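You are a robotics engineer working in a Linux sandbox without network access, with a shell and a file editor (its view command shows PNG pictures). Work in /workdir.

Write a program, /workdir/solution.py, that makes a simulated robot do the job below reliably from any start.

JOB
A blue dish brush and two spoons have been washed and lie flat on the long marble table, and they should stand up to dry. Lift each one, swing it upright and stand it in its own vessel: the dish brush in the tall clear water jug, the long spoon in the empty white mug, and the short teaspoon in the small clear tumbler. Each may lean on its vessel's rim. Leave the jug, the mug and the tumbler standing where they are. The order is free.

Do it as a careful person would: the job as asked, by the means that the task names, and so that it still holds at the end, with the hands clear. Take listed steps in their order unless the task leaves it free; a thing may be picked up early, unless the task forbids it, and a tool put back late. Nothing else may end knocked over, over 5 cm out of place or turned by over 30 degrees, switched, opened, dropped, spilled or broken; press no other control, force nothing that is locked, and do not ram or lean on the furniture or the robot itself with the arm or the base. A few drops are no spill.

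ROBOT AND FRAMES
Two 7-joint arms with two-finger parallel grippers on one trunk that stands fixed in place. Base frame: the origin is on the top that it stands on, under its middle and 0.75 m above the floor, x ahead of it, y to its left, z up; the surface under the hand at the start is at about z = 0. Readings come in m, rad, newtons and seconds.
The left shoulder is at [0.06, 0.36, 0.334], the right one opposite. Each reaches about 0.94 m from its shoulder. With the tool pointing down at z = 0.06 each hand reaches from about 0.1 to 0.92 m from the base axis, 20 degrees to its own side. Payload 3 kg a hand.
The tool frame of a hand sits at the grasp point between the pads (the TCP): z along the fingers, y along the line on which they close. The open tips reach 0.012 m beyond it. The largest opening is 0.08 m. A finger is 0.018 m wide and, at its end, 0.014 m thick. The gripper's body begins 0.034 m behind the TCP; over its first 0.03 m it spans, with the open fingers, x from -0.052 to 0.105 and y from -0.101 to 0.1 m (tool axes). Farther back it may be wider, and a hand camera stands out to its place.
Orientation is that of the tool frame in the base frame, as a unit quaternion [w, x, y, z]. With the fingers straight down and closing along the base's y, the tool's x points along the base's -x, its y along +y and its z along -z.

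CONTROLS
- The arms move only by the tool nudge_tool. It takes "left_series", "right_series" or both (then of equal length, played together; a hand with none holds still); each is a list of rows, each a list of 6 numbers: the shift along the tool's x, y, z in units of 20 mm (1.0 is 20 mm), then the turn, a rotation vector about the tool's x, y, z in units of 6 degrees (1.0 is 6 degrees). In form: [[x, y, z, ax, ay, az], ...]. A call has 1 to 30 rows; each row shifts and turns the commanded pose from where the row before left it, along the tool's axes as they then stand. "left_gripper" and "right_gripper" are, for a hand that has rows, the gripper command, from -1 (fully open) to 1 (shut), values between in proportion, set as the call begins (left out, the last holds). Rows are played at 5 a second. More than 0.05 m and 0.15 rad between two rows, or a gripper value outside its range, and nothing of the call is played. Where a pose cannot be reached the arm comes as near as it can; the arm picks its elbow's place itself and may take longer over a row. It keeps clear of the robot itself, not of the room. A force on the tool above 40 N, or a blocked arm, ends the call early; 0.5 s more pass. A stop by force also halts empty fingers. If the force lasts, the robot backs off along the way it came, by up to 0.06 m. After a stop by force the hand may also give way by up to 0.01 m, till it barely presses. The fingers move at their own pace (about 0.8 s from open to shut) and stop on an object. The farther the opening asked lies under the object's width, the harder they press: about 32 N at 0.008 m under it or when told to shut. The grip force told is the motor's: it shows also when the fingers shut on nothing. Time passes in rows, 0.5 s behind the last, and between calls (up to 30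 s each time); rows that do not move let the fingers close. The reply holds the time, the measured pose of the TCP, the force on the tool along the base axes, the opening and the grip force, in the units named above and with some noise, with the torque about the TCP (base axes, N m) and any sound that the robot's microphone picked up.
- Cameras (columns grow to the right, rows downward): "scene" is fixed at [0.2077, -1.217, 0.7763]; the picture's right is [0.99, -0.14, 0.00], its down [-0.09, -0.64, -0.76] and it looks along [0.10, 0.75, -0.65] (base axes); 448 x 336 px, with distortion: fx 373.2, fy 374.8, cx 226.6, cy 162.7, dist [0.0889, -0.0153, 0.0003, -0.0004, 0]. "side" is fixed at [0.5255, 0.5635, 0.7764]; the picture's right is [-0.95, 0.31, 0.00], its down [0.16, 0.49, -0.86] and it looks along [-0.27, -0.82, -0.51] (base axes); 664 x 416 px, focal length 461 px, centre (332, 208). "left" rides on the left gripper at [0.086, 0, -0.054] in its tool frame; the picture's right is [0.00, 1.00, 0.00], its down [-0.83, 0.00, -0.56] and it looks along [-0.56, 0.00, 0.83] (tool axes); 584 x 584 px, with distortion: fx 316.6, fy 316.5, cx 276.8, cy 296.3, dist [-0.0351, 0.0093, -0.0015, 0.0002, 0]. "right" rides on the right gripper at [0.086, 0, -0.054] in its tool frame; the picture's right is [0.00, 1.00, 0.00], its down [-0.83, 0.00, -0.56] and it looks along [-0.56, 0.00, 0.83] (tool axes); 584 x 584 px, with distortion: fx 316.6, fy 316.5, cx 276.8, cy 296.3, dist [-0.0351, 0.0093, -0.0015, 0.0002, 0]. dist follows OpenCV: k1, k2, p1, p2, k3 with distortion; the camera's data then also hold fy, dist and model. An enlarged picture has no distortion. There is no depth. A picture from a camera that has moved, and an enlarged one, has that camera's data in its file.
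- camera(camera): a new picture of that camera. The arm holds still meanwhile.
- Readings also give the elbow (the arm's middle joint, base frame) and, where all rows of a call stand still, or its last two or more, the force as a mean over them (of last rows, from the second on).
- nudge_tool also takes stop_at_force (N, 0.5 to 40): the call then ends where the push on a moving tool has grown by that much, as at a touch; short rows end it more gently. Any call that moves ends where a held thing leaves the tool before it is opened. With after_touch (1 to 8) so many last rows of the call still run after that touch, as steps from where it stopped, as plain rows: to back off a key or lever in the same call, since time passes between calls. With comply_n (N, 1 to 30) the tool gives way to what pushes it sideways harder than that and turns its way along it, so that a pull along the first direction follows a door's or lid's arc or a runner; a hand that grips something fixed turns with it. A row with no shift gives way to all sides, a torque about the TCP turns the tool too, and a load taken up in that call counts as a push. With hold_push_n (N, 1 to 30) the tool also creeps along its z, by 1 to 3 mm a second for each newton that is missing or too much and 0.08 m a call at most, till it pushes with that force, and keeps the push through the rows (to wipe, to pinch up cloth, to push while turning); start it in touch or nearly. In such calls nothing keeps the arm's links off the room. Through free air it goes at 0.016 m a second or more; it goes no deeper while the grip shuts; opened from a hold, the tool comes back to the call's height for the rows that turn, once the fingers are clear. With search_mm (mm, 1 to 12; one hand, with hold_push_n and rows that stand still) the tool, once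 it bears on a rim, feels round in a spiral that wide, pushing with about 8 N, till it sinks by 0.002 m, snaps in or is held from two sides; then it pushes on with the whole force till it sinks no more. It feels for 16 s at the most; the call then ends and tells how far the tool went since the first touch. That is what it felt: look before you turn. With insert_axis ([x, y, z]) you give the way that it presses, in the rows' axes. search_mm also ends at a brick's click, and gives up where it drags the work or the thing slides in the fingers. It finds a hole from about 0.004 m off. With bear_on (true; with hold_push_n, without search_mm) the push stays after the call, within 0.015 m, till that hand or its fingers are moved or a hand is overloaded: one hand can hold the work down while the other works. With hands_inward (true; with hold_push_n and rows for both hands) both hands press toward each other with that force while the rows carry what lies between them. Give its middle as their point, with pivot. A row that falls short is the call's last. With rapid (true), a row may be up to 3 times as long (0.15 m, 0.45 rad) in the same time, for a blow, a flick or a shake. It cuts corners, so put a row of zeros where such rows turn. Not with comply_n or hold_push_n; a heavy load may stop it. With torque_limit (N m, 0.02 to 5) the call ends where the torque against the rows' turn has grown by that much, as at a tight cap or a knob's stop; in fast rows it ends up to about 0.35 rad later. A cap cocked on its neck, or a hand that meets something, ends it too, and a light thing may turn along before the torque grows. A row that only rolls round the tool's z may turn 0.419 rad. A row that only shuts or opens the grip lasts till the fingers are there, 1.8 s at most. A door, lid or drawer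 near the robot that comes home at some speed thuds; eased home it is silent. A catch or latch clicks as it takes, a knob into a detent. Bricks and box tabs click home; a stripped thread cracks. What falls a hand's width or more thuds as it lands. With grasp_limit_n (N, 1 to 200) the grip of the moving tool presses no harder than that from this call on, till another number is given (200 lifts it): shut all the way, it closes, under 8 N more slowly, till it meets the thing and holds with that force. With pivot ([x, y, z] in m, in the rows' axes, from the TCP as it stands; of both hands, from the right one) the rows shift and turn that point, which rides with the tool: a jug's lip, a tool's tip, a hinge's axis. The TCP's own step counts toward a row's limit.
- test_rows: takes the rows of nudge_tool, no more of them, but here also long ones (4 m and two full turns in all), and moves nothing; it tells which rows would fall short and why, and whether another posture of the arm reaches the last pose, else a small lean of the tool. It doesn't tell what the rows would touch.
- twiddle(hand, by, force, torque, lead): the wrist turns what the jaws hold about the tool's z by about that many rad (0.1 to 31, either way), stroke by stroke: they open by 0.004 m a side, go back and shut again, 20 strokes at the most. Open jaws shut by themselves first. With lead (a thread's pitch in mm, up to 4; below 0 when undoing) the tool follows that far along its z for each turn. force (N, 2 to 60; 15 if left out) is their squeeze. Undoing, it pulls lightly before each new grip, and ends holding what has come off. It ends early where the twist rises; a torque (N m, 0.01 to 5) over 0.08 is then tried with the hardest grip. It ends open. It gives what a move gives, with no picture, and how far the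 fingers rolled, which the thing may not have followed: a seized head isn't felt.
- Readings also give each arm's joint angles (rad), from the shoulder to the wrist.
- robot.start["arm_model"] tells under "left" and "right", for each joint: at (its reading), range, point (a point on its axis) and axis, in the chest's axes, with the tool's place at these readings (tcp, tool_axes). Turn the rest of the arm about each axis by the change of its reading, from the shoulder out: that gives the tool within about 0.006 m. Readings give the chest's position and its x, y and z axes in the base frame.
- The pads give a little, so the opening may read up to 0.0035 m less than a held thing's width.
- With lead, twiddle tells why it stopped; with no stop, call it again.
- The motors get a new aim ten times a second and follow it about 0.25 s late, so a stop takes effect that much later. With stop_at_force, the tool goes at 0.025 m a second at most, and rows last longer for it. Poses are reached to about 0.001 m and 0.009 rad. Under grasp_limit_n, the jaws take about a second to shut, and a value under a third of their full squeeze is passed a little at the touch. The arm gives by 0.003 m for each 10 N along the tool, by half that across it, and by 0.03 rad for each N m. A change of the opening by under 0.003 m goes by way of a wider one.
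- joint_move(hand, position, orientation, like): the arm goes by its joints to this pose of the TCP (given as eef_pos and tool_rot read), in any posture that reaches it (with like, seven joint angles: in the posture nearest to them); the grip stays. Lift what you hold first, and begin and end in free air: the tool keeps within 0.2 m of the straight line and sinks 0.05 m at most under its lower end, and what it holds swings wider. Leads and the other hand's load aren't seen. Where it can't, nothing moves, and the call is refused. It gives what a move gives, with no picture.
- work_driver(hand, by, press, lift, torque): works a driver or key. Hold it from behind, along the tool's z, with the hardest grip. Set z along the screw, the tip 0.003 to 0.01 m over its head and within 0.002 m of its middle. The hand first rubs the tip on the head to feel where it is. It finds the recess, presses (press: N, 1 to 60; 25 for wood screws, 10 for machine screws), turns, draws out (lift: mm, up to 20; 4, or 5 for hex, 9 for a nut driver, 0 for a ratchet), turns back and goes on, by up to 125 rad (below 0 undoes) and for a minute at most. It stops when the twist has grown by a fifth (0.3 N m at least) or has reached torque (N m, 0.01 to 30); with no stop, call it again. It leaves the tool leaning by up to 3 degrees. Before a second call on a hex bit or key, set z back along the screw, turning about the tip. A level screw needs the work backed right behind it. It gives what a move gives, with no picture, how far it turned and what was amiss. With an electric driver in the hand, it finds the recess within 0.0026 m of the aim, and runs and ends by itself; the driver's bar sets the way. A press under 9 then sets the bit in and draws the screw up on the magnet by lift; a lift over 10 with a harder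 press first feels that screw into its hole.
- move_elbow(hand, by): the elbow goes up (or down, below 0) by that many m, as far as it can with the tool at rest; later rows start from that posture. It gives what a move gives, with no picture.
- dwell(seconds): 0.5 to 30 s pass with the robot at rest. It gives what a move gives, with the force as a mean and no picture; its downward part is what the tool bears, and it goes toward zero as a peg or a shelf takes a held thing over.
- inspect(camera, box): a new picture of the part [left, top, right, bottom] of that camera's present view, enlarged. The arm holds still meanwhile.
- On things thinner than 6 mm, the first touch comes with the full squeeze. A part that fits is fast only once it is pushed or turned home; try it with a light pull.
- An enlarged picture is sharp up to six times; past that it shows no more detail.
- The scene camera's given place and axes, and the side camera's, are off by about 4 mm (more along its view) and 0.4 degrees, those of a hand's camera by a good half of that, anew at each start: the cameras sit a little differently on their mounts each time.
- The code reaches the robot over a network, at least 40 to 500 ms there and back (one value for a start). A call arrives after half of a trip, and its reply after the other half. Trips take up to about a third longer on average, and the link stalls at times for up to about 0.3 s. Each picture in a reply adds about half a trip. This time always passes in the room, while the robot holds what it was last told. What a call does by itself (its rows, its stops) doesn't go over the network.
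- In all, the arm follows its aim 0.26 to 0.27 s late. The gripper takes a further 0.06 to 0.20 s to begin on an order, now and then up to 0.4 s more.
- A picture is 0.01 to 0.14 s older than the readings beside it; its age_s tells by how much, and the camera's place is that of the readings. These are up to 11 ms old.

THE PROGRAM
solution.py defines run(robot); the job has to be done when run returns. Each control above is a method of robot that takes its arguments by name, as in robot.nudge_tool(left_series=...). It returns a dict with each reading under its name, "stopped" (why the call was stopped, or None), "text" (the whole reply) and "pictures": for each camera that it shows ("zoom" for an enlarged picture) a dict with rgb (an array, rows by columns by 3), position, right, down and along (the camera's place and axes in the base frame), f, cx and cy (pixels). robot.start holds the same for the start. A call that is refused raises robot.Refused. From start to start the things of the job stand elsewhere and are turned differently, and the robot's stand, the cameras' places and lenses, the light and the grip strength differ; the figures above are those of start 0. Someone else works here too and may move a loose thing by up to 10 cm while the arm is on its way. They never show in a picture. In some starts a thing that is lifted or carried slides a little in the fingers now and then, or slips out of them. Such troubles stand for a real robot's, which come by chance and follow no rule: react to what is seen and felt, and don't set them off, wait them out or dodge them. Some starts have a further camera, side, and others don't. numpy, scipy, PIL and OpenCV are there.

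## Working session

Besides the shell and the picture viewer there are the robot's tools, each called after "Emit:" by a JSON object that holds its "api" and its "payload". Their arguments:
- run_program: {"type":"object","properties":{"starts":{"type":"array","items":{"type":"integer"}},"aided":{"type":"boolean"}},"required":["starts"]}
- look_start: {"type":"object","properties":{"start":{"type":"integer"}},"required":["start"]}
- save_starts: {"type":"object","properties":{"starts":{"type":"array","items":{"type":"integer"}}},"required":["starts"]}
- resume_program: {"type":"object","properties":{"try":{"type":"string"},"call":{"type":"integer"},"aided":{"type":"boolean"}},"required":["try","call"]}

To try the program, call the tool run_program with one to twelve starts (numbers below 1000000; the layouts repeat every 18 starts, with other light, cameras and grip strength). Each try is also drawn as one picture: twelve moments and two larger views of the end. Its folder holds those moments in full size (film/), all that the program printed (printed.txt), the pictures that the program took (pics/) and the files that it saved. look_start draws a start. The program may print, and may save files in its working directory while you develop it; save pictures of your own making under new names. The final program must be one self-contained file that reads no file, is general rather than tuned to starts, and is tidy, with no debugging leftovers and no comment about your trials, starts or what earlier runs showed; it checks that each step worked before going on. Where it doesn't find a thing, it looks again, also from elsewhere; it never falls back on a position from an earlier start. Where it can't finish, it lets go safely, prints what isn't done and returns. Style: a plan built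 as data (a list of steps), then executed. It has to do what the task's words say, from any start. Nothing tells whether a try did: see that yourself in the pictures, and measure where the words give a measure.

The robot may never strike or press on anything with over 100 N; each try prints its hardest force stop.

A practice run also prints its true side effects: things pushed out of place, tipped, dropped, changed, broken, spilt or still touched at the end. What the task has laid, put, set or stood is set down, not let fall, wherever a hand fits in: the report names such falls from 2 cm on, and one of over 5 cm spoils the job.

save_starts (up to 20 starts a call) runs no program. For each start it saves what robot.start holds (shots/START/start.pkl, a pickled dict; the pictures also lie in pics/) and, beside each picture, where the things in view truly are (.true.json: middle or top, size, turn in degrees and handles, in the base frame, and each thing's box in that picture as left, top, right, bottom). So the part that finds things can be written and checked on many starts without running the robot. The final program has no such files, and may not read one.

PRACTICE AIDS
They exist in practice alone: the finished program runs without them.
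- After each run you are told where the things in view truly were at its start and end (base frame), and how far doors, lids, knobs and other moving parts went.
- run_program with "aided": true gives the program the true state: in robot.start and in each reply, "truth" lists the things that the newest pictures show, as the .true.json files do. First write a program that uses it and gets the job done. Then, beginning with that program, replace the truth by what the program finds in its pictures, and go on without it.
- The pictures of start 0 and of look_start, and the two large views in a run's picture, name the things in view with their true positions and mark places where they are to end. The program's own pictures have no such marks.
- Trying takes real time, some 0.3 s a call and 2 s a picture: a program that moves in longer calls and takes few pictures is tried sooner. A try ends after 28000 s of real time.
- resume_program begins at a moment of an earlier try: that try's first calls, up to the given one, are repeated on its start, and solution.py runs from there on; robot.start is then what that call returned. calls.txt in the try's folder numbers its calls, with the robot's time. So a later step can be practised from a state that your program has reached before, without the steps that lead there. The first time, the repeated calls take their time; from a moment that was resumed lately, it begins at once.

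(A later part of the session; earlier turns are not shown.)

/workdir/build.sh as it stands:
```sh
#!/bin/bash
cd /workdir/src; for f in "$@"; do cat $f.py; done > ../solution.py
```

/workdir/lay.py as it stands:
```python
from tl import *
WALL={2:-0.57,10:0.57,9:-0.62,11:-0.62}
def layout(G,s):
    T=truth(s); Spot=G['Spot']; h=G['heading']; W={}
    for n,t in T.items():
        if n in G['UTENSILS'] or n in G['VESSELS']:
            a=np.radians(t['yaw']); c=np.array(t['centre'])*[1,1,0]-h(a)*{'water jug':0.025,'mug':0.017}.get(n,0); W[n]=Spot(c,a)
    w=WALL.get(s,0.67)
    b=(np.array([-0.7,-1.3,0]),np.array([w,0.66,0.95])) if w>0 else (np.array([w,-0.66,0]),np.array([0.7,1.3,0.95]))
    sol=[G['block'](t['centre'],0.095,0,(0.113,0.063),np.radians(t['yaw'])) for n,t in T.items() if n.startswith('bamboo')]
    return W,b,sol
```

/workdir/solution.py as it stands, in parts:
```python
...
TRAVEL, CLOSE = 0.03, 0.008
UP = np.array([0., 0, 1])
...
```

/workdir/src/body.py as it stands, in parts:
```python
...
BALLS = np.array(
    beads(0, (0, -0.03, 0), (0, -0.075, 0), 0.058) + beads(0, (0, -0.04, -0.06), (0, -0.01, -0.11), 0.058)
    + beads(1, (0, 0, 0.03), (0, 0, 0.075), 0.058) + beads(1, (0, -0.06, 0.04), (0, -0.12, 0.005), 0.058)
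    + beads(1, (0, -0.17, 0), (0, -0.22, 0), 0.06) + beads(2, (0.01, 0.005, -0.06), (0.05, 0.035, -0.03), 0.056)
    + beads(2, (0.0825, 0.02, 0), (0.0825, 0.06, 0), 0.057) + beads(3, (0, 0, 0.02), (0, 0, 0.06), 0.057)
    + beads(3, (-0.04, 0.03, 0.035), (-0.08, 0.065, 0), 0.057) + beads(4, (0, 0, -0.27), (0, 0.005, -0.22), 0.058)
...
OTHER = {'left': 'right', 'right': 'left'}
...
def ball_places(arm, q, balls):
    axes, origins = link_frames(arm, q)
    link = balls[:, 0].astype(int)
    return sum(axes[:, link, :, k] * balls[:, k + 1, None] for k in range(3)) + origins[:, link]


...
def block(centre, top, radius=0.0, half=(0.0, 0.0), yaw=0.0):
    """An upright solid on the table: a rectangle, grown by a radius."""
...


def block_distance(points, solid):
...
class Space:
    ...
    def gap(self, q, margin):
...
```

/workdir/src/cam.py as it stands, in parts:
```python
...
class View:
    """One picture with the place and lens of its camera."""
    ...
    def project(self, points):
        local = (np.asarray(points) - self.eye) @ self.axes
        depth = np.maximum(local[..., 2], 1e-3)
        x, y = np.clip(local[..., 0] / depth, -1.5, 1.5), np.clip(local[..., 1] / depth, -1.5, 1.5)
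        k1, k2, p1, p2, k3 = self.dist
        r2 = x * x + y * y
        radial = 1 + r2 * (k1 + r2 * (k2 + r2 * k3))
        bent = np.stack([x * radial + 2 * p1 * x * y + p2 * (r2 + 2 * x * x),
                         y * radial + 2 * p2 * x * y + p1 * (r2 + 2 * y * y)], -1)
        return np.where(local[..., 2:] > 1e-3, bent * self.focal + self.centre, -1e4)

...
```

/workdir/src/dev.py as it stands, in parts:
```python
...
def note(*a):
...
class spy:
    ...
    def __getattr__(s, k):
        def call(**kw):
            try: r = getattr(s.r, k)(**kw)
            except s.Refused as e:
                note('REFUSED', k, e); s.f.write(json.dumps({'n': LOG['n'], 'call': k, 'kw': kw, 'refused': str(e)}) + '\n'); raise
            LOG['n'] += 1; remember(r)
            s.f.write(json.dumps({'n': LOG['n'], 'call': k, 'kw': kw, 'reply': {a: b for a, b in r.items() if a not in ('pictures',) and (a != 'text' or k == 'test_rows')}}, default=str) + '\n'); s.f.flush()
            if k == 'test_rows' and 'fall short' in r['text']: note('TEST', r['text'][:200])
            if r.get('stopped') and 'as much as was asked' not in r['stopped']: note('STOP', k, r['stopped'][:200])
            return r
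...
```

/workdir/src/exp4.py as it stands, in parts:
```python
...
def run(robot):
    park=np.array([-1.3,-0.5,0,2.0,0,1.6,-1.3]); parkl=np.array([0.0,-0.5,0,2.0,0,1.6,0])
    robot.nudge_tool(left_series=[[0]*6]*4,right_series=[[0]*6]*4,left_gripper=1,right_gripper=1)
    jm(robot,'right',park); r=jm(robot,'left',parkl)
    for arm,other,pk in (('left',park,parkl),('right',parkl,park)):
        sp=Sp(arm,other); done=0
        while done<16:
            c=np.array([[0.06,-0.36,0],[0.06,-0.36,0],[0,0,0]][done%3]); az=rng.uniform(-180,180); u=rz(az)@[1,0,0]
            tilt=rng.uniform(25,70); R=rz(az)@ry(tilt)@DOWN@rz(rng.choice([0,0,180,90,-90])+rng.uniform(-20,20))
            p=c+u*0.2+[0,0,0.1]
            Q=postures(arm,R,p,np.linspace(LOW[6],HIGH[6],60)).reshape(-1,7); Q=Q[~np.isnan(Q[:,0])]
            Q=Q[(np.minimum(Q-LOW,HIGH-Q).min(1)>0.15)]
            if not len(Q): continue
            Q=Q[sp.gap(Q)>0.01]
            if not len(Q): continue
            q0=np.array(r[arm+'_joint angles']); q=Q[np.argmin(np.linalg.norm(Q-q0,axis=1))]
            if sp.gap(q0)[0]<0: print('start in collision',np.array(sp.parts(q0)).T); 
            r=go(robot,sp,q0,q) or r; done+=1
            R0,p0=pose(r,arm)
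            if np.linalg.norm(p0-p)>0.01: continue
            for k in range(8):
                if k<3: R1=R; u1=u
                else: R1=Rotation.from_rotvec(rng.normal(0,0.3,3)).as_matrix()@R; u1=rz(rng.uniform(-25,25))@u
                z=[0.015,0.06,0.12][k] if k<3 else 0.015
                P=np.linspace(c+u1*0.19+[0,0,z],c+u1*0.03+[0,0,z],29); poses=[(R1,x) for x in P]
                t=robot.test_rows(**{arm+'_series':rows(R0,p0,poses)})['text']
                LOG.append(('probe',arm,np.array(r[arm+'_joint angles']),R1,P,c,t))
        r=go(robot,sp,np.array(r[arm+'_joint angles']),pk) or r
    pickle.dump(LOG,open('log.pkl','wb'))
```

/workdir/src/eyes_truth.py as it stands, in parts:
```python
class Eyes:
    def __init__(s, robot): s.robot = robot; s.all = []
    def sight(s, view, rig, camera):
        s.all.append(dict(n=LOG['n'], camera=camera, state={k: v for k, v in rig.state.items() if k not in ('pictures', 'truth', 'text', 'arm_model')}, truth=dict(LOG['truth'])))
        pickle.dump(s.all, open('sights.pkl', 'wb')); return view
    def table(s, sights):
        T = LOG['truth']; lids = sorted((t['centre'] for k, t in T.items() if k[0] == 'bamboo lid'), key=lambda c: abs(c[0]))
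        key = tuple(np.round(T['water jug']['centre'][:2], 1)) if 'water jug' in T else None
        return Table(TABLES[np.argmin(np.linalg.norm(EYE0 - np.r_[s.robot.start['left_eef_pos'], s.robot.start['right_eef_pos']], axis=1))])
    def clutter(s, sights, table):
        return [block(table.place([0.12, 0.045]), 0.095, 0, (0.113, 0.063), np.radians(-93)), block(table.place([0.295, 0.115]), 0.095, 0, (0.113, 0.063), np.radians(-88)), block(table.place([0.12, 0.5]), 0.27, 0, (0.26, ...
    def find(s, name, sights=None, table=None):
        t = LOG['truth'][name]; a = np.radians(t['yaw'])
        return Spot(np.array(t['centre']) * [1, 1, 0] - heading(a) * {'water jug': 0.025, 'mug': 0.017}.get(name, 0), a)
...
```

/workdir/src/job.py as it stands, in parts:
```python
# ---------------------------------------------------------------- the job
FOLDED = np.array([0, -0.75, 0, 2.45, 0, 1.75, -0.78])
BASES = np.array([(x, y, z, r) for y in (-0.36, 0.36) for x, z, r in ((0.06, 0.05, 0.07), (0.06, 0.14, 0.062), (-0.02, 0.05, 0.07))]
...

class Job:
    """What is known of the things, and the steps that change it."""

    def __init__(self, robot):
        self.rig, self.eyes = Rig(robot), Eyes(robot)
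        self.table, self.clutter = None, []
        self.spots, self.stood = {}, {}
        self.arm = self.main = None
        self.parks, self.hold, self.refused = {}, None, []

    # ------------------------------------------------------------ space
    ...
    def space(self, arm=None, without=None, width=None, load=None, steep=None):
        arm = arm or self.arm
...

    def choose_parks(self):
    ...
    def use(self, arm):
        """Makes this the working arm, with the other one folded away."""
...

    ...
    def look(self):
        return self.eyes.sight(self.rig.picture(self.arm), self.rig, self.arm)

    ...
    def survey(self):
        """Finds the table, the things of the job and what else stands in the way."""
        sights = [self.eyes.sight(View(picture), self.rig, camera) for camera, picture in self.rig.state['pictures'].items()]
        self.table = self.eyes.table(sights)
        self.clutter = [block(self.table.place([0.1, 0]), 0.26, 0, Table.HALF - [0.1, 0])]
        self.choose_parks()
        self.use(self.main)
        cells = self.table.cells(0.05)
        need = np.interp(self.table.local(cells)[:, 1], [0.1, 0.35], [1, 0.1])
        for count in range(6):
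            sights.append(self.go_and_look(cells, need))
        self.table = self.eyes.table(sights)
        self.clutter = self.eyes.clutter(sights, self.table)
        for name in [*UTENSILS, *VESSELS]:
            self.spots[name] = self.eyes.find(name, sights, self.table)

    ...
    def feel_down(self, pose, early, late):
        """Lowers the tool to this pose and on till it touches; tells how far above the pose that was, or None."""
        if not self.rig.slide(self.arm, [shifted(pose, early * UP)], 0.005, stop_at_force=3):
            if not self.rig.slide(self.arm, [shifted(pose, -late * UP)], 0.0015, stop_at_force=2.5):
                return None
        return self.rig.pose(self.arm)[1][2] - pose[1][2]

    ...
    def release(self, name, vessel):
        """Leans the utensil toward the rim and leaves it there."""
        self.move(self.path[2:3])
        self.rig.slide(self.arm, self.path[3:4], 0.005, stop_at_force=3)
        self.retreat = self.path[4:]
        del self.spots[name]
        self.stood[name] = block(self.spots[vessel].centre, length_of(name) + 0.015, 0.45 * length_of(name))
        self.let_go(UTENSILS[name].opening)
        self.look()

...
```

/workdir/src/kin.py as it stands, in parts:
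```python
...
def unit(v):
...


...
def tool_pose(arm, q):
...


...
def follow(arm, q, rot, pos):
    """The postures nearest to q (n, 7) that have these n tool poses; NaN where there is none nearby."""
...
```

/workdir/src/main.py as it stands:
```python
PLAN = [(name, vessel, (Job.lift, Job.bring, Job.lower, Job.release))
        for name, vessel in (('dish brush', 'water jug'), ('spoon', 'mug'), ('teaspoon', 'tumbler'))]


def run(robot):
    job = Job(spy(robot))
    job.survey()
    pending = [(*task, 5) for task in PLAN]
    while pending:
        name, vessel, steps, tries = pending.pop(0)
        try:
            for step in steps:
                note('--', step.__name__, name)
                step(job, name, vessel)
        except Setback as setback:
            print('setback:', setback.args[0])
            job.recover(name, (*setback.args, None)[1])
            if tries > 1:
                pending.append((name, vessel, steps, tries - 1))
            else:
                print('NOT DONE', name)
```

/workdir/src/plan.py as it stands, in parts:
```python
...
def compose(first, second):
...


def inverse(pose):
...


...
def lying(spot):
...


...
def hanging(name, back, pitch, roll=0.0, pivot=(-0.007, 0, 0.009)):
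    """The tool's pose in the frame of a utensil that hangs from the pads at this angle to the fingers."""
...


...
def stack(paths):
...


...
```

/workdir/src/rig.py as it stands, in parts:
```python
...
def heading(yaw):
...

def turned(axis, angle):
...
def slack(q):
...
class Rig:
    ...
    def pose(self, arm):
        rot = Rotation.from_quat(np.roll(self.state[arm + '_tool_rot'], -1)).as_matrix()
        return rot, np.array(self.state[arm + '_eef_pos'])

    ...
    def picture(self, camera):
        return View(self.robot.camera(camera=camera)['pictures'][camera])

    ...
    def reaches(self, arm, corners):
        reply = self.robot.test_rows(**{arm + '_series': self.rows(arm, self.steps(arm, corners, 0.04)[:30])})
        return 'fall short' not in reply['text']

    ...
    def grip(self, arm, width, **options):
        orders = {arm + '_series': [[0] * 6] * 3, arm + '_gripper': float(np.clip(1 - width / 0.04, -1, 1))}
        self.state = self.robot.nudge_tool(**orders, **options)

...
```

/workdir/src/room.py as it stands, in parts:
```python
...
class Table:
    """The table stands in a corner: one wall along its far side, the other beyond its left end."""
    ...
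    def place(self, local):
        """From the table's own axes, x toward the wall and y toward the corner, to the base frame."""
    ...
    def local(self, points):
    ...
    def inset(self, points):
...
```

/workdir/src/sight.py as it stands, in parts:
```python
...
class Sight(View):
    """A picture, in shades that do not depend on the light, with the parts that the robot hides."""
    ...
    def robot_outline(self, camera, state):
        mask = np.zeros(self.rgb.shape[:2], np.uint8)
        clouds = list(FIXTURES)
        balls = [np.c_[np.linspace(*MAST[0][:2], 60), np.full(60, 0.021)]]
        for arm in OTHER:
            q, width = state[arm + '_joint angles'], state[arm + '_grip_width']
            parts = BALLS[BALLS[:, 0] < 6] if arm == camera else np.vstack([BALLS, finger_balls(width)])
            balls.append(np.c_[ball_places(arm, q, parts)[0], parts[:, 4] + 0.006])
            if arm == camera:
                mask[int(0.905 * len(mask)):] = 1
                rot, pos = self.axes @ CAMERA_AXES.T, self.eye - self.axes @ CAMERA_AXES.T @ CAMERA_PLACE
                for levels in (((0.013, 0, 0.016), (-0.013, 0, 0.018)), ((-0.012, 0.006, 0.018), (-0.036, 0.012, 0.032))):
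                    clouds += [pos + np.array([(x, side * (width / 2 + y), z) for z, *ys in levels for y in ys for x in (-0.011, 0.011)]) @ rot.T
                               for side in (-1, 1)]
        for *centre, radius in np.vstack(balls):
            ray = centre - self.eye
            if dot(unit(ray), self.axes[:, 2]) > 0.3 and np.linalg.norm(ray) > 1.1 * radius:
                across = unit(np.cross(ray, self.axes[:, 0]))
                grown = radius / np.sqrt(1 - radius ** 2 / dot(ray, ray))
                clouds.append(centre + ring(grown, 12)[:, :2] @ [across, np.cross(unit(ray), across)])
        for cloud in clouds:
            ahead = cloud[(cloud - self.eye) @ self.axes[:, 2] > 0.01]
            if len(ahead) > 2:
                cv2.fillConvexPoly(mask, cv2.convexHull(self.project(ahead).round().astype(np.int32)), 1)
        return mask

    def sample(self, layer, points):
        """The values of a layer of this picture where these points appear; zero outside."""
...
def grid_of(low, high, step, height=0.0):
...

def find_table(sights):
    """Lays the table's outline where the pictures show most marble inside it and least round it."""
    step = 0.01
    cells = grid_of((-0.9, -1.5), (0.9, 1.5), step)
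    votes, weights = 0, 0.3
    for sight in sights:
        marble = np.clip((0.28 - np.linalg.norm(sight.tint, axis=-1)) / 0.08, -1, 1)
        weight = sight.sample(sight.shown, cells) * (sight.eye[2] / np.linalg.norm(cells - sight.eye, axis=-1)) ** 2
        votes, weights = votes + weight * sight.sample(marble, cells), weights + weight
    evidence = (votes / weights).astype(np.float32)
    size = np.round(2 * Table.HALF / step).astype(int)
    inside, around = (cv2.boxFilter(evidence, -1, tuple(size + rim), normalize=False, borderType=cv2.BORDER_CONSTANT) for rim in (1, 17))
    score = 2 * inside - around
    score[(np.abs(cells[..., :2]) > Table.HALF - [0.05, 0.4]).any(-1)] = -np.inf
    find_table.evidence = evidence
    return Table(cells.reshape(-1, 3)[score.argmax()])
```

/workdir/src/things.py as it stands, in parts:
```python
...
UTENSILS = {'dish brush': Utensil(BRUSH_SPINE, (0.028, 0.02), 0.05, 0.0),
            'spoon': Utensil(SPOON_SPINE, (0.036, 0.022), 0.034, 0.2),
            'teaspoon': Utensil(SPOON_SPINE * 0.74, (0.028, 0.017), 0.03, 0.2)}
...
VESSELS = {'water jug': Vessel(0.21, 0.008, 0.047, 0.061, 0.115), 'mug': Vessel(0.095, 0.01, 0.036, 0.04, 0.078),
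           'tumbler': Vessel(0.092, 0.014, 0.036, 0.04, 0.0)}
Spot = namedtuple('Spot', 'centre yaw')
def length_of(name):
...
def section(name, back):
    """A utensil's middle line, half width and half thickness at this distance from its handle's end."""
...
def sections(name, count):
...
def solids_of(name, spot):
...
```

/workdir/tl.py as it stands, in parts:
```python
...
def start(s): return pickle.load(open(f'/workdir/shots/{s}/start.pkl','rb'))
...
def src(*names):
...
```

View /tmp/a.png

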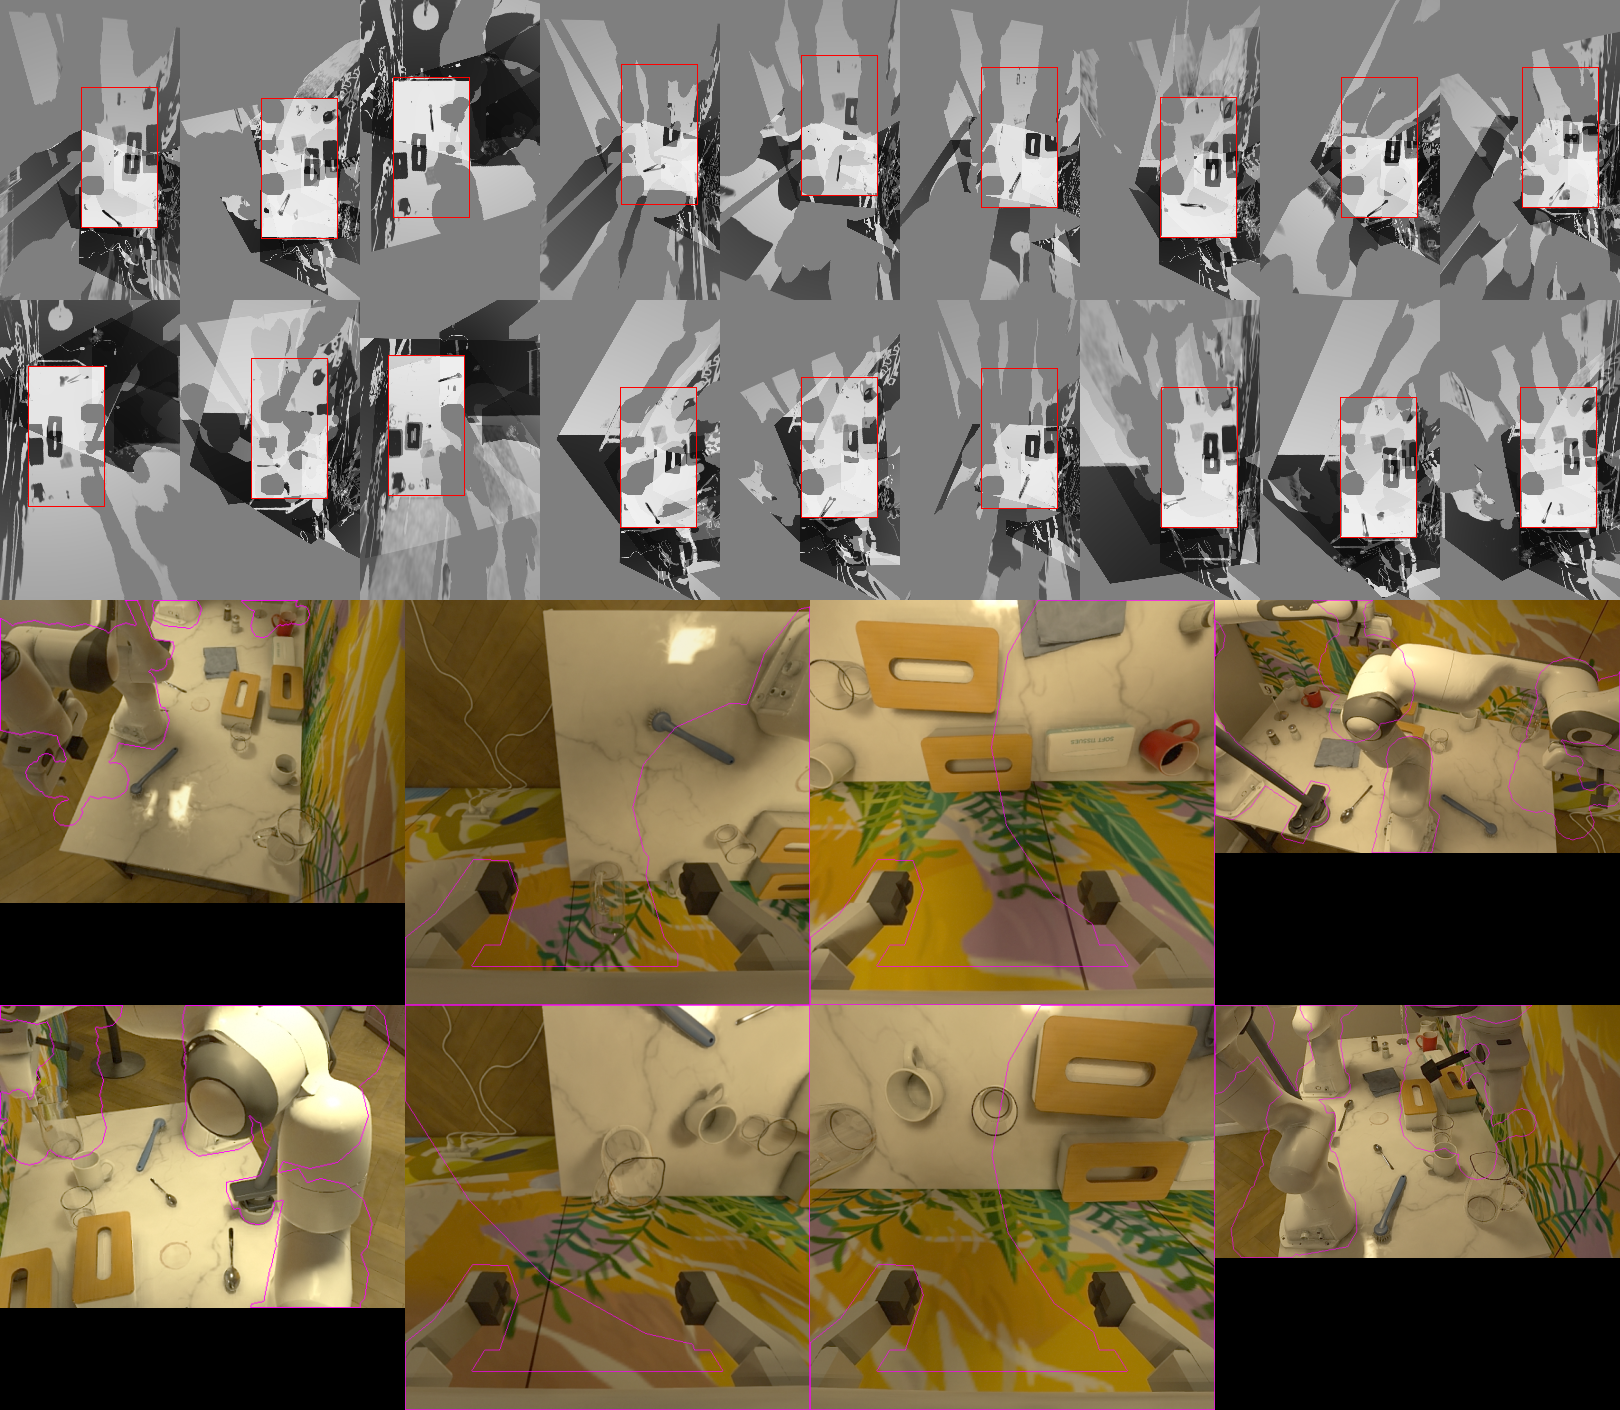

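```bash
cd /workdir; python3 - <<'EOF'
s=open('src/cam.py').read()
s=s.replace("x, y = np.clip(local[..., 0] / depth, -1.5, 1.5), np.clip(local[..., 1] / depth, -1.5, 1.5)","x, y = local[..., 0] / depth, local[..., 1] / depth")
s=s.replace("        r2 = x * x + y * y\n","        r2 = np.minimum(x * x + y * y, 2.5)\n")
s=s.replace("bent * self.focal + self.centre, -1e4)","np.clip(bent * self.focal + self.centre, -3e4, 3e4), -1e4)")
open('src/cam.py','w').write(s)
s=open('src/sight.py').read()
a=s.index("        for *centre, radius in np.vstack(balls):"); b=s.index("        for cloud in clouds:")
s=s[:a]+'''        balls, (rows, columns) = np.vstack(balls), mask.shape
        rays = unit(self.rays(grid_of((1.5, 1.5), (columns, rows), 4)[..., :2]))
        far = np.linalg.norm(balls[:, :3] - self.eye, axis=1)
        off = np.arccos(np.clip(rays @ unit(balls[:, :3] - self.eye).T, -1, 1)) - np.arcsin(np.minimum(balls[:, 3] / far, 1))
        mask[cv2.resize(off.min(1).reshape(len(range(2, rows + 1, 4)), -1), (columns, rows)) < 0] = 1
'''+s[b:]
s=s.replace("    find_table.evidence = evidence\n","")
s+='''def find_boxes(sights, table):
    """Solids for the boxes: where every picture shows the orange of their lids at a lid's height."""
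    step, top = 0.005, 0.09
    cells = grid_of(table.centre[:2] - Table.HALF, table.centre[:2] + Table.HALF, step, top)
    votes, weights = 0, 0.2
    for sight in sights:
        orange = ((sight.tint[..., 0] > 0.12) & (sight.tint[..., 1] > 0.3)).astype(np.float32)
        weight = sight.sample(sight.shown, cells) * ((sight.eye[2] - top) / np.linalg.norm(cells - sight.eye, axis=-1)) ** 3
        votes, weights = votes + weight * sight.sample(orange, cells), weights + weight
    lids = cv2.morphologyEx((votes > 0.62 * weights).astype(np.uint8), cv2.MORPH_OPEN, np.ones((4, 4)))
    solids = []
    for outline in cv2.findContours(lids, cv2.RETR_EXTERNAL, cv2.CHAIN_APPROX_SIMPLE)[0]:
        centre, size, angle = cv2.minAreaRect(outline)
        if min(size) * step > 0.05:
            solids.append(block(cells[0, 0, :2] + step * np.array(centre), top + 0.004, 0, step * (np.array(size) + 1) / 2, np.radians(angle)))
    return solids


'''
open('src/sight.py','w').write(s)
s=open('src/job.py').read()
a=s.index("BASES = "); b=s.index("\n\nclass Job")
s=s[:a]+s[b:]
s=s.replace("return self.eyes.sight(self.rig.picture(self.arm), self.rig, self.arm)","return self.eyes.sight(self.rig.picture(self.arm), self.arm, self.rig.state)")
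s=s.replace("self.eyes.sight(View(picture), self.rig, camera)","self.eyes.sight(picture, camera, self.rig.state)")
s=s.replace("self.eyes.table(sights)","find_table(sights)").replace("self.eyes.clutter(sights, self.table)","find_boxes(sights, self.table) + [block(self.table.place([0.16, 0.5]), 0.27, 0, (0.22, 0.22))]")
s=s.replace("        self.use(self.main)\n","        self.use(self.main)\n        note('table', self.table.centre, self.main, self.parks)\n")
s=s.replace("        for name in [*UTENSILS, *VESSELS]:\n","        note('table', self.table.centre, self.clutter)\n        for name in [*UTENSILS, *VESSELS]:\n")
open('src/job.py','w').write(s)
s=open('src/rig.py').read()
s=s.replace("return View(self.robot.camera(camera=camera)['pictures'][camera])","return self.robot.camera(camera=camera)['pictures'][camera]")
open('src/rig.py','w').write(s)
s=open('src/eyes_truth.py').read()
a=s.index("    def sight("); b=s.index("    def find(")
s=s[:a]+'''    def sight(s, picture, camera, state):
        import inspect
        s.all.append(dict(n=LOG['n'], camera=camera, why=[f.function for f in inspect.stack()[1:5]], task=LOG.get('task'), picture={k: v for k, v in picture.items() if k != 'rgb'}, state={k: v for k, v in state.items() if k not in ('pictures', 'truth', 'text', 'arm_model')}, truth=dict(LOG['truth'])))
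        pickle.dump(s.all, open('sights.pkl', 'wb')); return Sight(picture, camera, state)
'''+s[b:]
open('src/eyes_truth.py','w').write(s)
s=open('src/main.py').read()
s=s.replace("note('--', step.__name__, name)","note('--', step.__name__, name); LOG['task'] = name")
open('src/main.py','w').write(s)
EOF
cat > an11.py <<'EOF'
from lay import *
import time
G=src('kin','cam','body','rig','things','room','sight'); globals().update(G)
ms=[]
for s in range(18):
    t0=time.time();S=start(s); si={c:Sight(p,c,S) for c,p in S['pictures'].items()};t1=time.time()
    t2=find_table([v for c,v in si.items() if c!='side']); t=find_table(list(si.values()))
    print(s,t.centre[:2],t2.centre[:2],[np.r_[t.local(b[:3]),b[4:]] for b in find_boxes(list(si.values()),t)],round(t1-t0,2))
EOF
python3 an11.py; ./build.sh kin cam body rig things plan room sight dev eyes_truth job main
```

```text
0 [ 0.29 -0.08] [ 0.29 -0.08] [array([-0.345,  0.258,  0.055,  0.037,  1.571]), array([0.299, 0.043, 0.065, 0.102, 0.042]), array([ 0.126, -0.016,  0.116,  0.066,  1.532])] 0.88
1 [ 0.29 -0.19] [ 0.29 -0.2 ] [array([0.13 , 0.073, 0.04 , 0.058, 1.571]), array([0.304, 0.051, 0.069, 0.103, 0.033]), array([ 0.123, -0.05 ,  0.068,  0.065,  1.571])] 0.64
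2 [-0.19  0.02] [-0.18 -0.02] [array([0.112, 0.017, 0.12 , 0.065, 1.571]), array([0.285, 0.06 , 0.092, 0.068, 1.571])] 0.51
3 [0.3  0.23] [0.3  0.24] [array([ 0.12 , -0.04 ,  0.088,  0.062,  1.571])] 0.42
4 [0.29 0.24] [0.28 0.24] [array([ 0.12 , -0.065,  0.038,  0.065,  1.48 ])] 0.34
5 [0.29 0.12] [0.29 0.12] [array([0.292, 0.01 , 0.072, 0.055, 1.571]), array([ 0.128, -0.015,  0.117,  0.066,  1.512])] 0.4
6 [ 0.29 -0.18] [ 0.29 -0.17] [] 0.5
7 [ 0.29 -0.06] [ 0.29 -0.06] [array([0.302, 0.108, 0.08 , 0.065, 1.571]), array([0.13 , 0.071, 0.115, 0.067, 1.523])] 0.39
8 [0.3  0.12] [0.31 0.12] [array([0.287, 0.053, 0.115, 0.065, 1.571]), array([ 0.12 , -0.018,  0.115,  0.066,  1.541]), array([-0.348, -0.667,  0.035,  0.035,  1.571])] 0.46
9 [-0.24  0.13] [-0.24  0.13] [array([ 0.29 , -0.023,  0.05 ,  0.062,  1.571]), array([ 0.117, -0.025,  0.118,  0.065,  1.571])] 0.45
10 [0.18 0.21] [0.18 0.21] [] 0.65
11 [-0.24  0.24] [-0.24  0.23] [array([ 0.115, -0.03 ,  0.117,  0.066,  1.537]), array([0.292, 0.007, 0.08 , 0.065, 1.571])] 0.56
12 [ 0.28 -0.08] [ 0.28 -0.08] [array([0.297, 0.043, 0.105, 0.065, 1.571])] 0.58
13 [0.29 0.02] [0.28 0.02] [] 3.22
14 [0.29 0.11] [0.28 0.01] [array([0.297, 0.06 , 0.118, 0.065, 1.571]), array([ 0.128, -0.009,  0.117,  0.067,  1.512])] 1.25
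15 [ 0.29 -0.08] [ 0.28 -0.08] [array([0.297, 0.04 , 0.098, 0.06 , 1.571]), array([ 0.123, -0.012,  0.115,  0.06 ,  1.571])] 2.0
16 [ 0.28 -0.18] [ 0.28 -0.18] [array([0.304, 0.051, 0.065, 0.113, 0.038]), array([ 0.13 , -0.022,  0.11 ,  0.068,  1.571])] 0.45
17 [ 0.28 -0.08] [ 0.28 -0.07] [array([ 0.14 , -0.102,  0.03 ,  0.068,  1.571])] 0.56
```

Emit:
{"api": "run_program", "payload": {"starts": [34], "aided": true}}

```text
start 34: the program crashed; ended at 0 s after 0 calls; force stops 0; side effects: none; picture: runs/015_start34/film.png
truly, at the start (base frame, m): dish brush middle [0.144, -0.763, 0.02], turned -82.0 degrees; water jug middle [0.369, -0.808, 0.105], turned -168.0 degrees; spoon middle [0.079, -0.18, 0.009], turned 178.0 degrees; mug middle [0.559, -0.716, 0.048], turned -126.0 degrees; teaspoon middle [0.208, -0.373, 0.007], turned 143.0 degrees; tumbler middle [0.301, -0.557, 0.046], turned -145.0 degrees; bamboo lid middle [0.585, -0.13, 0.085], turned -88.0 degrees; bamboo lid middle [0.41, -0.2, 0.085], turned -93.0 degrees; tissue middle [0.407, -0.2, 0.068]; tissue box middle [0.585, -0.13, 0.041], turned -88.0 degrees; tissue box middle [0.41, -0.2, 0.041], turned -93.0 degrees; tissue refill pack middle [0.57, 0.12, 0.025]
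truly, at the end (base frame, m): dish brush middle [0.144, -0.763, 0.02], turned -82.0 degrees; water jug middle [0.369, -0.808, 0.105], turned -168.0 degrees; spoon middle [0.079, -0.18, 0.009], turned 178.0 degrees; mug middle [0.559, -0.716, 0.048], turned -126.0 degrees; teaspoon middle [0.208, -0.373, 0.007], turned 143.0 degrees; tumbler middle [0.301, -0.557, 0.046], turned -145.0 degrees; bamboo lid middle [0.585, -0.13, 0.085], turned -88.0 degrees; bamboo lid middle [0.41, -0.2, 0.085], turned -93.0 degrees; tissue middle [0.407, -0.2, 0.068]; tissue box middle [0.585, -0.13, 0.041], turned -88.0 degrees; tissue box middle [0.41, -0.2, 0.041], turned -93.0 degrees; tissue refill pack middle [0.57, 0.12, 0.025]
Traceback (most recent call last):
  File "solution.py", line 1171, in run
    job.survey()
    ~~~~~~~~~~^^
  File "solution.py", line 891, in survey
    self.choose_parks()
    ~~~~~~~~~~~~~~~~~^^
  File "solution.py", line 836, in choose_parks
    apart = np.linalg.norm((ball_places(arm, q, BALLS[BALLS[:, 0] >= 2]) - work)[..., :2], axis=-1).min(1)
                            ~~~~~~~~~~~^^^^^^^^^^^^^^^^^^^^^^^^^^^^^^^^^
  File "solution.py", line 168, in ball_places
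    return sum(axes[:, link, :, k] * balls[:, k + 1, None] for k in range(3)) + origins[:, link]
           ~~~^^^^^^^^^^^^^^^^^^^^^^^^^^^^^^^^^^^^^^^^^^^^^^^^^^^^^^^^^^^^^^^
  File "solution.py", line 168, in <genexpr>
    return sum(axes[:, link, :, k] * balls[:, k + 1, None] for k in range(3)) + origins[:, link]
               ~~~~~~~~~~~~~~~~~~~~^~~~~~~~~~~~~~~~~~~~~~~
ValueError: operands could not be broadcast together with shapes (56,27,3) (56,1)
```

```bash
cd /workdir; python3 - <<'EOF'
s=open('src/body.py').read()
s=s.replace("    return sum(axes[:, link, :, k] * balls[:, k + 1, None] for k in range(3)) + origins[:, link]","    return sum(axes[..., k][:, link] * balls[:, k + 1, None] for k in range(3)) + origins[:, link]")
open('src/body.py','w').write(s)
s=open('src/job.py').read()
s=s.replace("self.clutter = find_boxes(sights, self.table) +","self.clutter = self.eyes.boxes(sights, self.table) +")
open('src/job.py','w').write(s)
s=open('src/eyes_truth.py').read()
s=s.replace("    def find(","""    def boxes(s, sights, table):
        note('boxes', [np.r_[table.local(b[:3]), b[4:]] for b in find_boxes(sights, table)] if sights[-1] else '')
        return [block(table.place([0.12, -0.02]), 0.095, 0, (0.116, 0.066), np.radians(-93)), block(table.place([0.295, 0.05]), 0.095, 0, (0.116, 0.066), np.radians(-88))]
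    def find(""")
open('src/eyes_truth.py','w').write(s)
EOF
cat > mock.py <<'EOF'
import os; os.environ['OMP_NUM_THREADS']=os.environ['OPENBLAS_NUM_THREADS']='1'
from lay import *
import sys,time,io,contextlib,traceback
G=src('kin','cam','body','rig','things','plan','room','sight','dev','job','main'); globals().update(G)
TY={0:-.08,1:-.18,2:.03,3:.22,4:.27,5:.12,6:-.18,7:.02,8:.12,9:.13,10:.22,11:.23,12:-.08,13:.02,14:.12,15:-.08,16:-.18,17:-.08}
class Mock:
    class Refused(Exception): pass
    def __init__(s,k,seed=None):
        s.start=start(k); s.st={a:b for a,b in s.start.items() if a not in('pictures','text')}; s.W=layout(G,k)[0]; s.held=None; s.n=0; s.calls={}; s.done={}
        w=WALL.get(k,0.67); s.table=Table([w-0.38*np.sign(w),TY[k]])
        if seed is not None:
            rng=np.random.default_rng(seed*100+k)
            for n in rng.choice(list(s.W),2,replace=False):
                for _ in range(200):
                    sp=Spot(s.W[n].centre+heading(rng.uniform(0,7))*rng.uniform(0.04,0.1),s.W[n].yaw+rng.uniform(-.3,.3))
                    pts=np.array([sp.centre+heading(sp.yaw)*p[0] for p in sections(n,9)[0]]) if n in UTENSILS else sp.centre[None]; r=0.02 if n in UTENSILS else VESSELS[n].outer+0.005
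                    sol=[x for m in s.W if m!=n for x in solids_of(m,s.W[m])]+Eyes.boxes(None,0,s.table)+[block((0,0),1,0.045),block((.06,.36),1,0.06),block((.06,-.36),1,0.06)]
                    if min(block_distance(pts,x).min() for x in sol)>r and s.table.inset(pts).min()>r: s.W[n]=sp;break
    def setq(s,arm,q):
        R,p=tool_pose(arm,q); s.st[arm+'_joint angles']=list(q); s.st[arm+'_eef_pos']=list(p); s.st[arm+'_tool_rot']=list(np.roll(Rotation.from_matrix(R).as_quat(),1))
    def rep(s,k,stopped=None): s.calls[k]=s.calls.get(k,0)+1; return dict(s.st,stopped=stopped,text='')
    def joint_move(s,hand,position,orientation,like): s.setq(hand,np.array(like)); return s.rep('j')
    def play(s,arm,rows,guard=False):
        q=np.array(s.st[arm+'_joint angles']); R,p=tool_pose(arm,q)
        for r in rows:
            p=p+R@np.array(r[:3])*0.02; R=R@Rotation.from_rotvec(np.array(r[3:])*np.radians(6)).as_matrix()
            q2=follow(arm,q[None],R[None],p[None])[0]
            if not slack(q2)>0: return q,'short'
            q=q2
            if guard and s.held and s.held[2]:
                n,H,_=s.held; T=compose((R,p),inverse(H)); v=dict(zip(UTENSILS,VESSELS))[n]
                if (T[1]+T[0]@section(n,length_of(n))[0])[2]<VESSELS[v].floor-0.0005 and r[2]!=0 and (R@r[:3])[2]<-0.9*np.linalg.norm(r[:3]): return q,'as much as was asked'
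        return q,None
    def test_rows(s,**kw):
        (k,rows),=kw.items(); return {'text':'fall short' if s.play(k[:-7],rows)[1] else ''}
    def nudge_tool(s,**kw):
        arm='left' if 'left_series' in kw else 'right'; g=kw.get(arm+'_gripper'); pose=tool_pose(arm,np.array(s.st[arm+'_joint angles']))
        if g is not None:
            s.st[arm+'_grip_width']=0.04*(1-g)
            if g==1:
                for n in UTENSILS:
                    if n not in s.W: continue
                    H=compose(inverse(lying(s.W[n])),pose); pts=sections(n,100)[0]; d=np.linalg.norm(pts-H[1],axis=1)
                    if d.min()<0.018:
                        back=d.argmin()/99*length_of(n); hang=back<0.045 and H[0][0,2]>0.5
                        a=np.arctan2(H[0][0,1],-H[0][1,1]) if H[0][1,1]<0 else np.arctan2(-H[0][0,1],H[0][1,1]); c=pts[d.argmin()]; T=turned(UP,-a); H=compose((T,c-T@c),H)
                        s.held=[n,H,None]; s.back=back; s.canhang=hang; s.st[arm+'_grip_width']=0.01
            elif s.held:
                n,H,hung=s.held; T=compose(pose,inverse(H)); s.held=None
                if hung: s.done[n]=T; del s.W[n]
                else: s.W[n]=Spot(T[1]*[1,1,0],np.arctan2(T[0][1,0],T[0][0,0]))
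        q,why=s.play(arm,kw[arm+'_series'],'stop_at_force' in kw); s.setq(arm,q)
        if s.held and not s.held[2] and s.canhang and s.st[arm+'_eef_pos'][2]>0.09: s.held[1:]=hanging(s.held[0],s.back,UTENSILS[s.held[0]].droop+0.05),True
        return s.rep('n',why if why!='short' else None)
    def camera(s,camera): s.rep('c'); return {'pictures':{camera:None}}
class Eyes:
    def __init__(s,robot): s.r=robot
    def sight(s,*a): return None
    def boxes(s,sights,table): return [block(table.place([0.12,-0.02]),0.095,0,(0.116,0.066),np.radians(-93)),block(table.place([0.295,0.05]),0.095,0,(0.116,0.066),np.radians(-88))]
    def find(s,name,*a): return s.r.W[name]
    refind=find
    def hold(s,name,*a): return s.r.held[1]
if __name__=='__main__':
    verbose='-v' in sys.argv
    for a in sys.argv[1:]:
        if a=='-v': continue
        k,*seed=map(int,a.split(':')); r=Mock(k,*seed); G['Eyes']=Eyes; G['spy']=lambda r:r; G['find_table']=lambda s:r.table; LOG['t0']=t0=time.time()
        out=io.StringIO()
        with contextlib.redirect_stdout(sys.stdout if verbose else out):
            try: G['run'](r)
            except Exception: print('CRASH',traceback.format_exc()[-700:])
        L=out.getvalue().split('\n'); o=out.getvalue()
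        print(a,'done',len(r.done),r.calls,'%ds'%(time.time()-t0),' | '.join(' '.join(l.split()[2:]).replace('dish brush','brush').split('Spot')[0][:62] for l in L if '] shift' in l),sorted(set(l for l in L if l.startswith(('setback','NOT')))),o[o.index('CRASH'):] if 'CRASH' in o else '',flush=True)
EOF
python3 mock.py -v 16 | cut -c1-220
```

```text
CRASH Traceback (most recent call last):
  File "/workdir/mock.py", line 70, in <module>
    try: G['run'](r)
         ~~~~~~~~^^^
  File "<string>", line 1161, in run
  File "<string>", line 881, in survey
  File "<string>", line 832, in use
  File "<string>", line 412, in travel
Setback: no clear way for the left arm

16 done 0 {} 18s  [] 
```

```bash
cd /workdir; cat > /tmp/d.py <<'EOF'
import sys; sys.path.insert(0,'/workdir')
from mock import *
r=Mock(16); G['Eyes']=Eyes; j=Job(r); j.table=r.table; j.clutter=[block(j.table.place([0.1, 0]), 0.26, 0, Table.HALF - [0.1, 0])]
j.choose_parks(); print(j.parks,j.table.bounds)
for arm in OTHER:
    j.arm=arm; q = FOLDED + np.outer(np.linspace(-2.6, 2.6, 14), np.eye(7)[0]); print(j.space().gap(q,TRAVEL), j.space().gap(j.rig.q(arm)[None],TRAVEL), tool_pose(arm,FOLDED)[1])
EOF
python3 /tmp/d.py
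```

```text
{'left': array([ 1.8 , -0.75,  0.  ,  2.45,  0.  ,  1.75, -0.78]), 'right': array([ 1.4 , -0.75,  0.  ,  2.45,  0.  ,  1.75, -0.78])} (array([-0.91, -1.38,  0.  ]), array([0.67, 0.66, 0.95]))
[-0.033 -0.057 -0.112 -0.116 -0.068 -0.034 -0.026 -0.015 -0.008 -0.002  0.001  0.    -0.016 -0.009] [-0.007] [0.317 0.36  0.43 ]
[-0.033 -0.034 -0.034 -0.034 -0.034 -0.034 -0.026 -0.015 -0.008 -0.009  0.001  0.    -0.016 -0.009] [-0.034] [ 0.317 -0.36   0.43 ]
```

```bash
cd /workdir; python3 - <<'EOF'
s=open('src/job.py').read()
s=s.replace("[0, -0.75, 0, 2.45, 0, 1.75, -0.78]","[0, -0.7, 0, 2.25, 0, 1.55, 0]")
s=s.replace("[block(self.table.place([0.1, 0]), 0.26, 0, Table.HALF - [0.1, 0])]","[block(self.table.place([0.18, 0]), 0.24, 0, Table.HALF - [0.18, 0])]")
s=s.replace("apart = np.linalg.norm((ball_places(arm, q, BALLS[BALLS[:, 0] >= 2]) - work)[..., :2], axis=-1).min(1)","places = ball_places(arm, q, BALLS[BALLS[:, 0] >= 2])[..., :2]\n            apart = np.min([np.linalg.norm(places - point[:2], axis=-1) for point in (work, 0 * UP)], (0, 2)) - 0.02 * np.abs(q[:, 0]) + 1")
open('src/job.py','w').write(s)
EOF
sed -i 's/\[0.1, 0\]), 0.26, 0, Table.HALF - \[0.1, 0\]/[0.18, 0]), 0.24, 0, Table.HALF - [0.18, 0]/' /tmp/d.py; python3 /tmp/d.py;  python3 mock.py -v 16 | cut -c1-220
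```

```text
{'left': array([ 0.  , -0.7 ,  0.  ,  2.25,  0.  ,  1.55,  0.  ]), 'right': array([-2.  , -0.7 ,  0.  ,  2.25,  0.  ,  1.55,  0.  ])} (array([-0.91, -1.38,  0.  ]), array([0.67, 0.66, 0.95]))
[-0.003 -0.085 -0.117 -0.119 -0.08  -0.009  0.043  0.043  0.043  0.042  0.04  -0.028 -0.028  0.043] [0.043] [0.398 0.36  0.516]
[ 0.043  0.043  0.043  0.043  0.043  0.043  0.043  0.043 -0.021 -0.017  0.036 -0.028 -0.028  0.043] [0.017] [ 0.398 -0.36   0.516]
[0 0s] table [ 0.29 -0.18  0.  ] right {'left': array([ 0.  , -0.7 ,  0.  ,  2.25,  0.  ,  1.55,  0.  ]), 'right': array([-2.  , -0.7 ,  0.  ,  2.25,  0.  ,  1.55,  0.  ])}
[0 3s] table [ 0.29 -0.18  0.  ] [array([ 0.41 , -0.2  ,  0.095,  0.   ,  0.116,  0.066, -1.623]), array([ 0.585, -0.13 ,  0.095,  0.   ,  0.116,  0.066, -1.536]), array([0.45, 0.32, 0.27, 0.  , 0.22, 0.22, 0.  ])]
[0 3s] -- lift dish brush
[0 4s] lift right dish brush (1.2, 0.028, 0.785, 1.0, -0.209) 5.1131
[0 5s] -- bring dish brush
[0 5s] place 2.1892 [-2.286  0.762  1.844  1.702 -0.687  1.636 -1.051]
[0 6s] off 0.0
[0 6s] -- lower dish brush
[0 6s] floor -0.0007
[0 6s] -- release dish brush
[0 6s] -- lift spoon
setback: neither hand can get over the mug
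[0 6s] -- lift teaspoon
[0 7s] lift right teaspoon (0.875, 0.028, 0.663, 1.0, 0.0) 3.4899
[0 8s] -- bring teaspoon
[0 8s] place 2.3743 [-1.766 -1.204  1.188  2.729  0.825  1.383  1.602]
[0 10s] off 0.0
[0 10s] -- lower teaspoon
[0 10s] floor -0.0007
[0 10s] -- release teaspoon
[0 10s] -- lift spoon
setback: neither hand can get over the mug
[0 10s] -- lift spoon
setback: neither hand can get over the mug
[0 10s] -- lift spoon
setback: neither hand can get over the mug
[0 11s] -- lift spoon
setback: neither hand can get over the mug
NOT DONE spoon
16 done 2 {'j': 49, 'c': 18, 'n': 36} 11s  [] 
```

```bash
cd /workdir; python3 - <<'EOF'
s=open('src/job.py').read()
s=s.replace("block(self.spots[vessel].centre, length_of(name) + 0.015, 0.45 * length_of(name))","stood_solid(name, VESSELS[vessel], self.spots[vessel].centre)")
open('src/job.py','w').write(s)
s=open('src/things.py').read()
s+='''def stood_solid(name, vessel, centre):
    """What a utensil can take up in its vessel, whichever way it leans."""
    slant = np.hypot(vessel.top - vessel.floor, 1.5 * vessel.inner)
    return block(centre, vessel.floor + length_of(name), vessel.inner * (1.5 * length_of(name) / slant - 0.5))


'''
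open('src/things.py','w').write(s)
s=open('src/main.py').read()
s=s.replace("(('dish brush', 'water jug'), ('spoon', 'mug'), ","(('spoon', 'mug'), ('dish brush', 'water jug'), ")
open('src/main.py','w').write(s)
EOF
(python3 mock.py 0 1 2 3 4 5 6 7 8 > /tmp/o1 2>&1 &  python3 mock.py 9 10 11 12 13 14 15 16 17 > /tmp/o2 2>&1; wait); cat /tmp/o1 /tmp/o2 | cut -c1-420
```

```text
Still running in the background as job /tmp/bash_jobs.1000/b892329b56b3 (pid 2418).
```

```bash
cat /tmp/o1 /tmp/o2 | cut -c1-420
```

```text
0 done 3 {'j': 73, 'c': 30, 'n': 64} 42s shift right spoon (0.257, 0.085, -0.175, -1.0, 0.0)  | shift right teaspoon (0.841, 0.064, -0.576, -1.0, 0.0)  [] 
1 done 1 {'j': 29, 'c': 12, 'n': 25} 46s  ['NOT DONE dish brush', 'NOT DONE teaspoon', 'setback: neither hand can get over the water jug', 'setback: there is no room to grip the teaspoon'] 
2 done 1 {'j': 89, 'c': 60, 'n': 169} 250s shift left spoon (0.833, 0.048, -0.175, -1.0, 0.0)  | shift left brush (0.909, 0.036, 0.0, 1.0, 0.0)  | shift left brush (0.909, 0.036, 0.0, 1.0, 0.0)  | shift left brush (0.909, 0.036, 0.0, 1.0, 0.0)  | shift left brush (0.909, 0.036, 0.0, 1.0, 0.0)  | shift left brush (0.909, 0.036, 0.0, 1.0, 0.0)  | shift left brush (0.909, 0.036, 0.0, 1.0, 0.0)  | shift left brush (0.909
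3 done 3 {'j': 68, 'c': 33, 'n': 73} 74s shift right spoon (0.295, 0.066, 0.0, -1.0, 0.0)  | shift right brush (0.522, 0.11, -0.349, -1.0, 0.0)  | shift right teaspoon (0.511, 0.051, -0.175, 1.0, 0.0)  [] 
4 done 2 {'j': 54, 'c': 21, 'n': 45} 31s shift right spoon (0.282, 0.103, 0.0, 1.0, 0.0)  ['NOT DONE dish brush', 'setback: neither hand can get over the water jug'] 
5 done 3 {'j': 83, 'c': 33, 'n': 74} 93s shift right spoon (0.007, 0.085, 0.0, 1.0, 0.0)  | shift right teaspoon (0.016, 0.064, 0.0, 1.0, 0.0)  | shift right brush (0.567, 0.085, 0.175, 1.0, 0.0)  ['setback: there is no room to grip the dish brush'] 
6 done 3 {'j': 64, 'c': 30, 'n': 64} 33s shift right spoon (0.257, 0.085, -0.175, 1.0, 0.0)  | shift right brush (0.847, 0.11, -0.576, -1.0, 0.0)  [] 
9 done 0 {'j': 15, 'c': 6, 'n': 1} 2s  ['setback: neither hand can get over the mug'] CRASH Traceback (most recent call last):
  File "<string>", line 1175, in run
  File "<string>", line 1080, in lift
Setback: neither hand can get over the mug

During handling of the above exception, another exception occurred:

Traceback (most recent call last):
  File "/workdir/mock.py", line 70, in <module>
    try: G['run'](r)
         ~~~~~~~~^^^
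  File "<string>", line 1178, in run
  File "<string>", line 1156, in recover
  File "<string>", line 1073, in let_go
AttributeError: 'Job' object has no attribute 'retreat'


10 done 3 {'j': 120, 'c': 33, 'n': 73} 111s shift right spoon (3.832, 0.085, 0.576, 1.0, 0.785)  | shift right spoon (0.795, 0.066, 0.349, 1.0, 0.0)  | shift right teaspoon (1.07, 0.09, -0.349, -1.0, 0.0)  [] 
11 done 3 {'j': 67, 'c': 27, 'n': 55} 30s shift left spoon (0.532, 0.103, 0.175, 1.0, 0.0)  [] 
12 done 3 {'j': 68, 'c': 30, 'n': 64} 34s shift right brush (0.847, 0.11, -0.576, -1.0, 0.0)  | shift right teaspoon (3.267, 0.116, -0.785, -1.0, 0.0)  [] 
13 done 3 {'j': 69, 'c': 27, 'n': 55} 29s shift right spoon (1.132, 0.085, -0.785, -1.0, 0.0)  [] 
14 done 3 {'j': 84, 'c': 30, 'n': 64} 57s shift right spoon (0.782, 0.103, -0.349, 1.0, 0.0)  | shift right teaspoon (0.793, 0.077, -0.349, 1.0, 0.0)  [] 
15 done 3 {'j': 83, 'c': 30, 'n': 64} 64s shift left spoon (0.007, 0.085, 0.0, -1.0, 0.0)  | shift right teaspoon (0.788, 0.038, 0.175, 1.0, 0.0)  [] 
16 done 3 {'j': 52, 'c': 24, 'n': 46} 9s  [] 
17 done 3 {'j': 69, 'c': 30, 'n': 64} 51s shift right spoon (0.832, 0.085, -0.576, -1.0, 0.0)  | shift right brush (0.847, 0.11, -0.576, -1.0, 0.0)  [] 
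```

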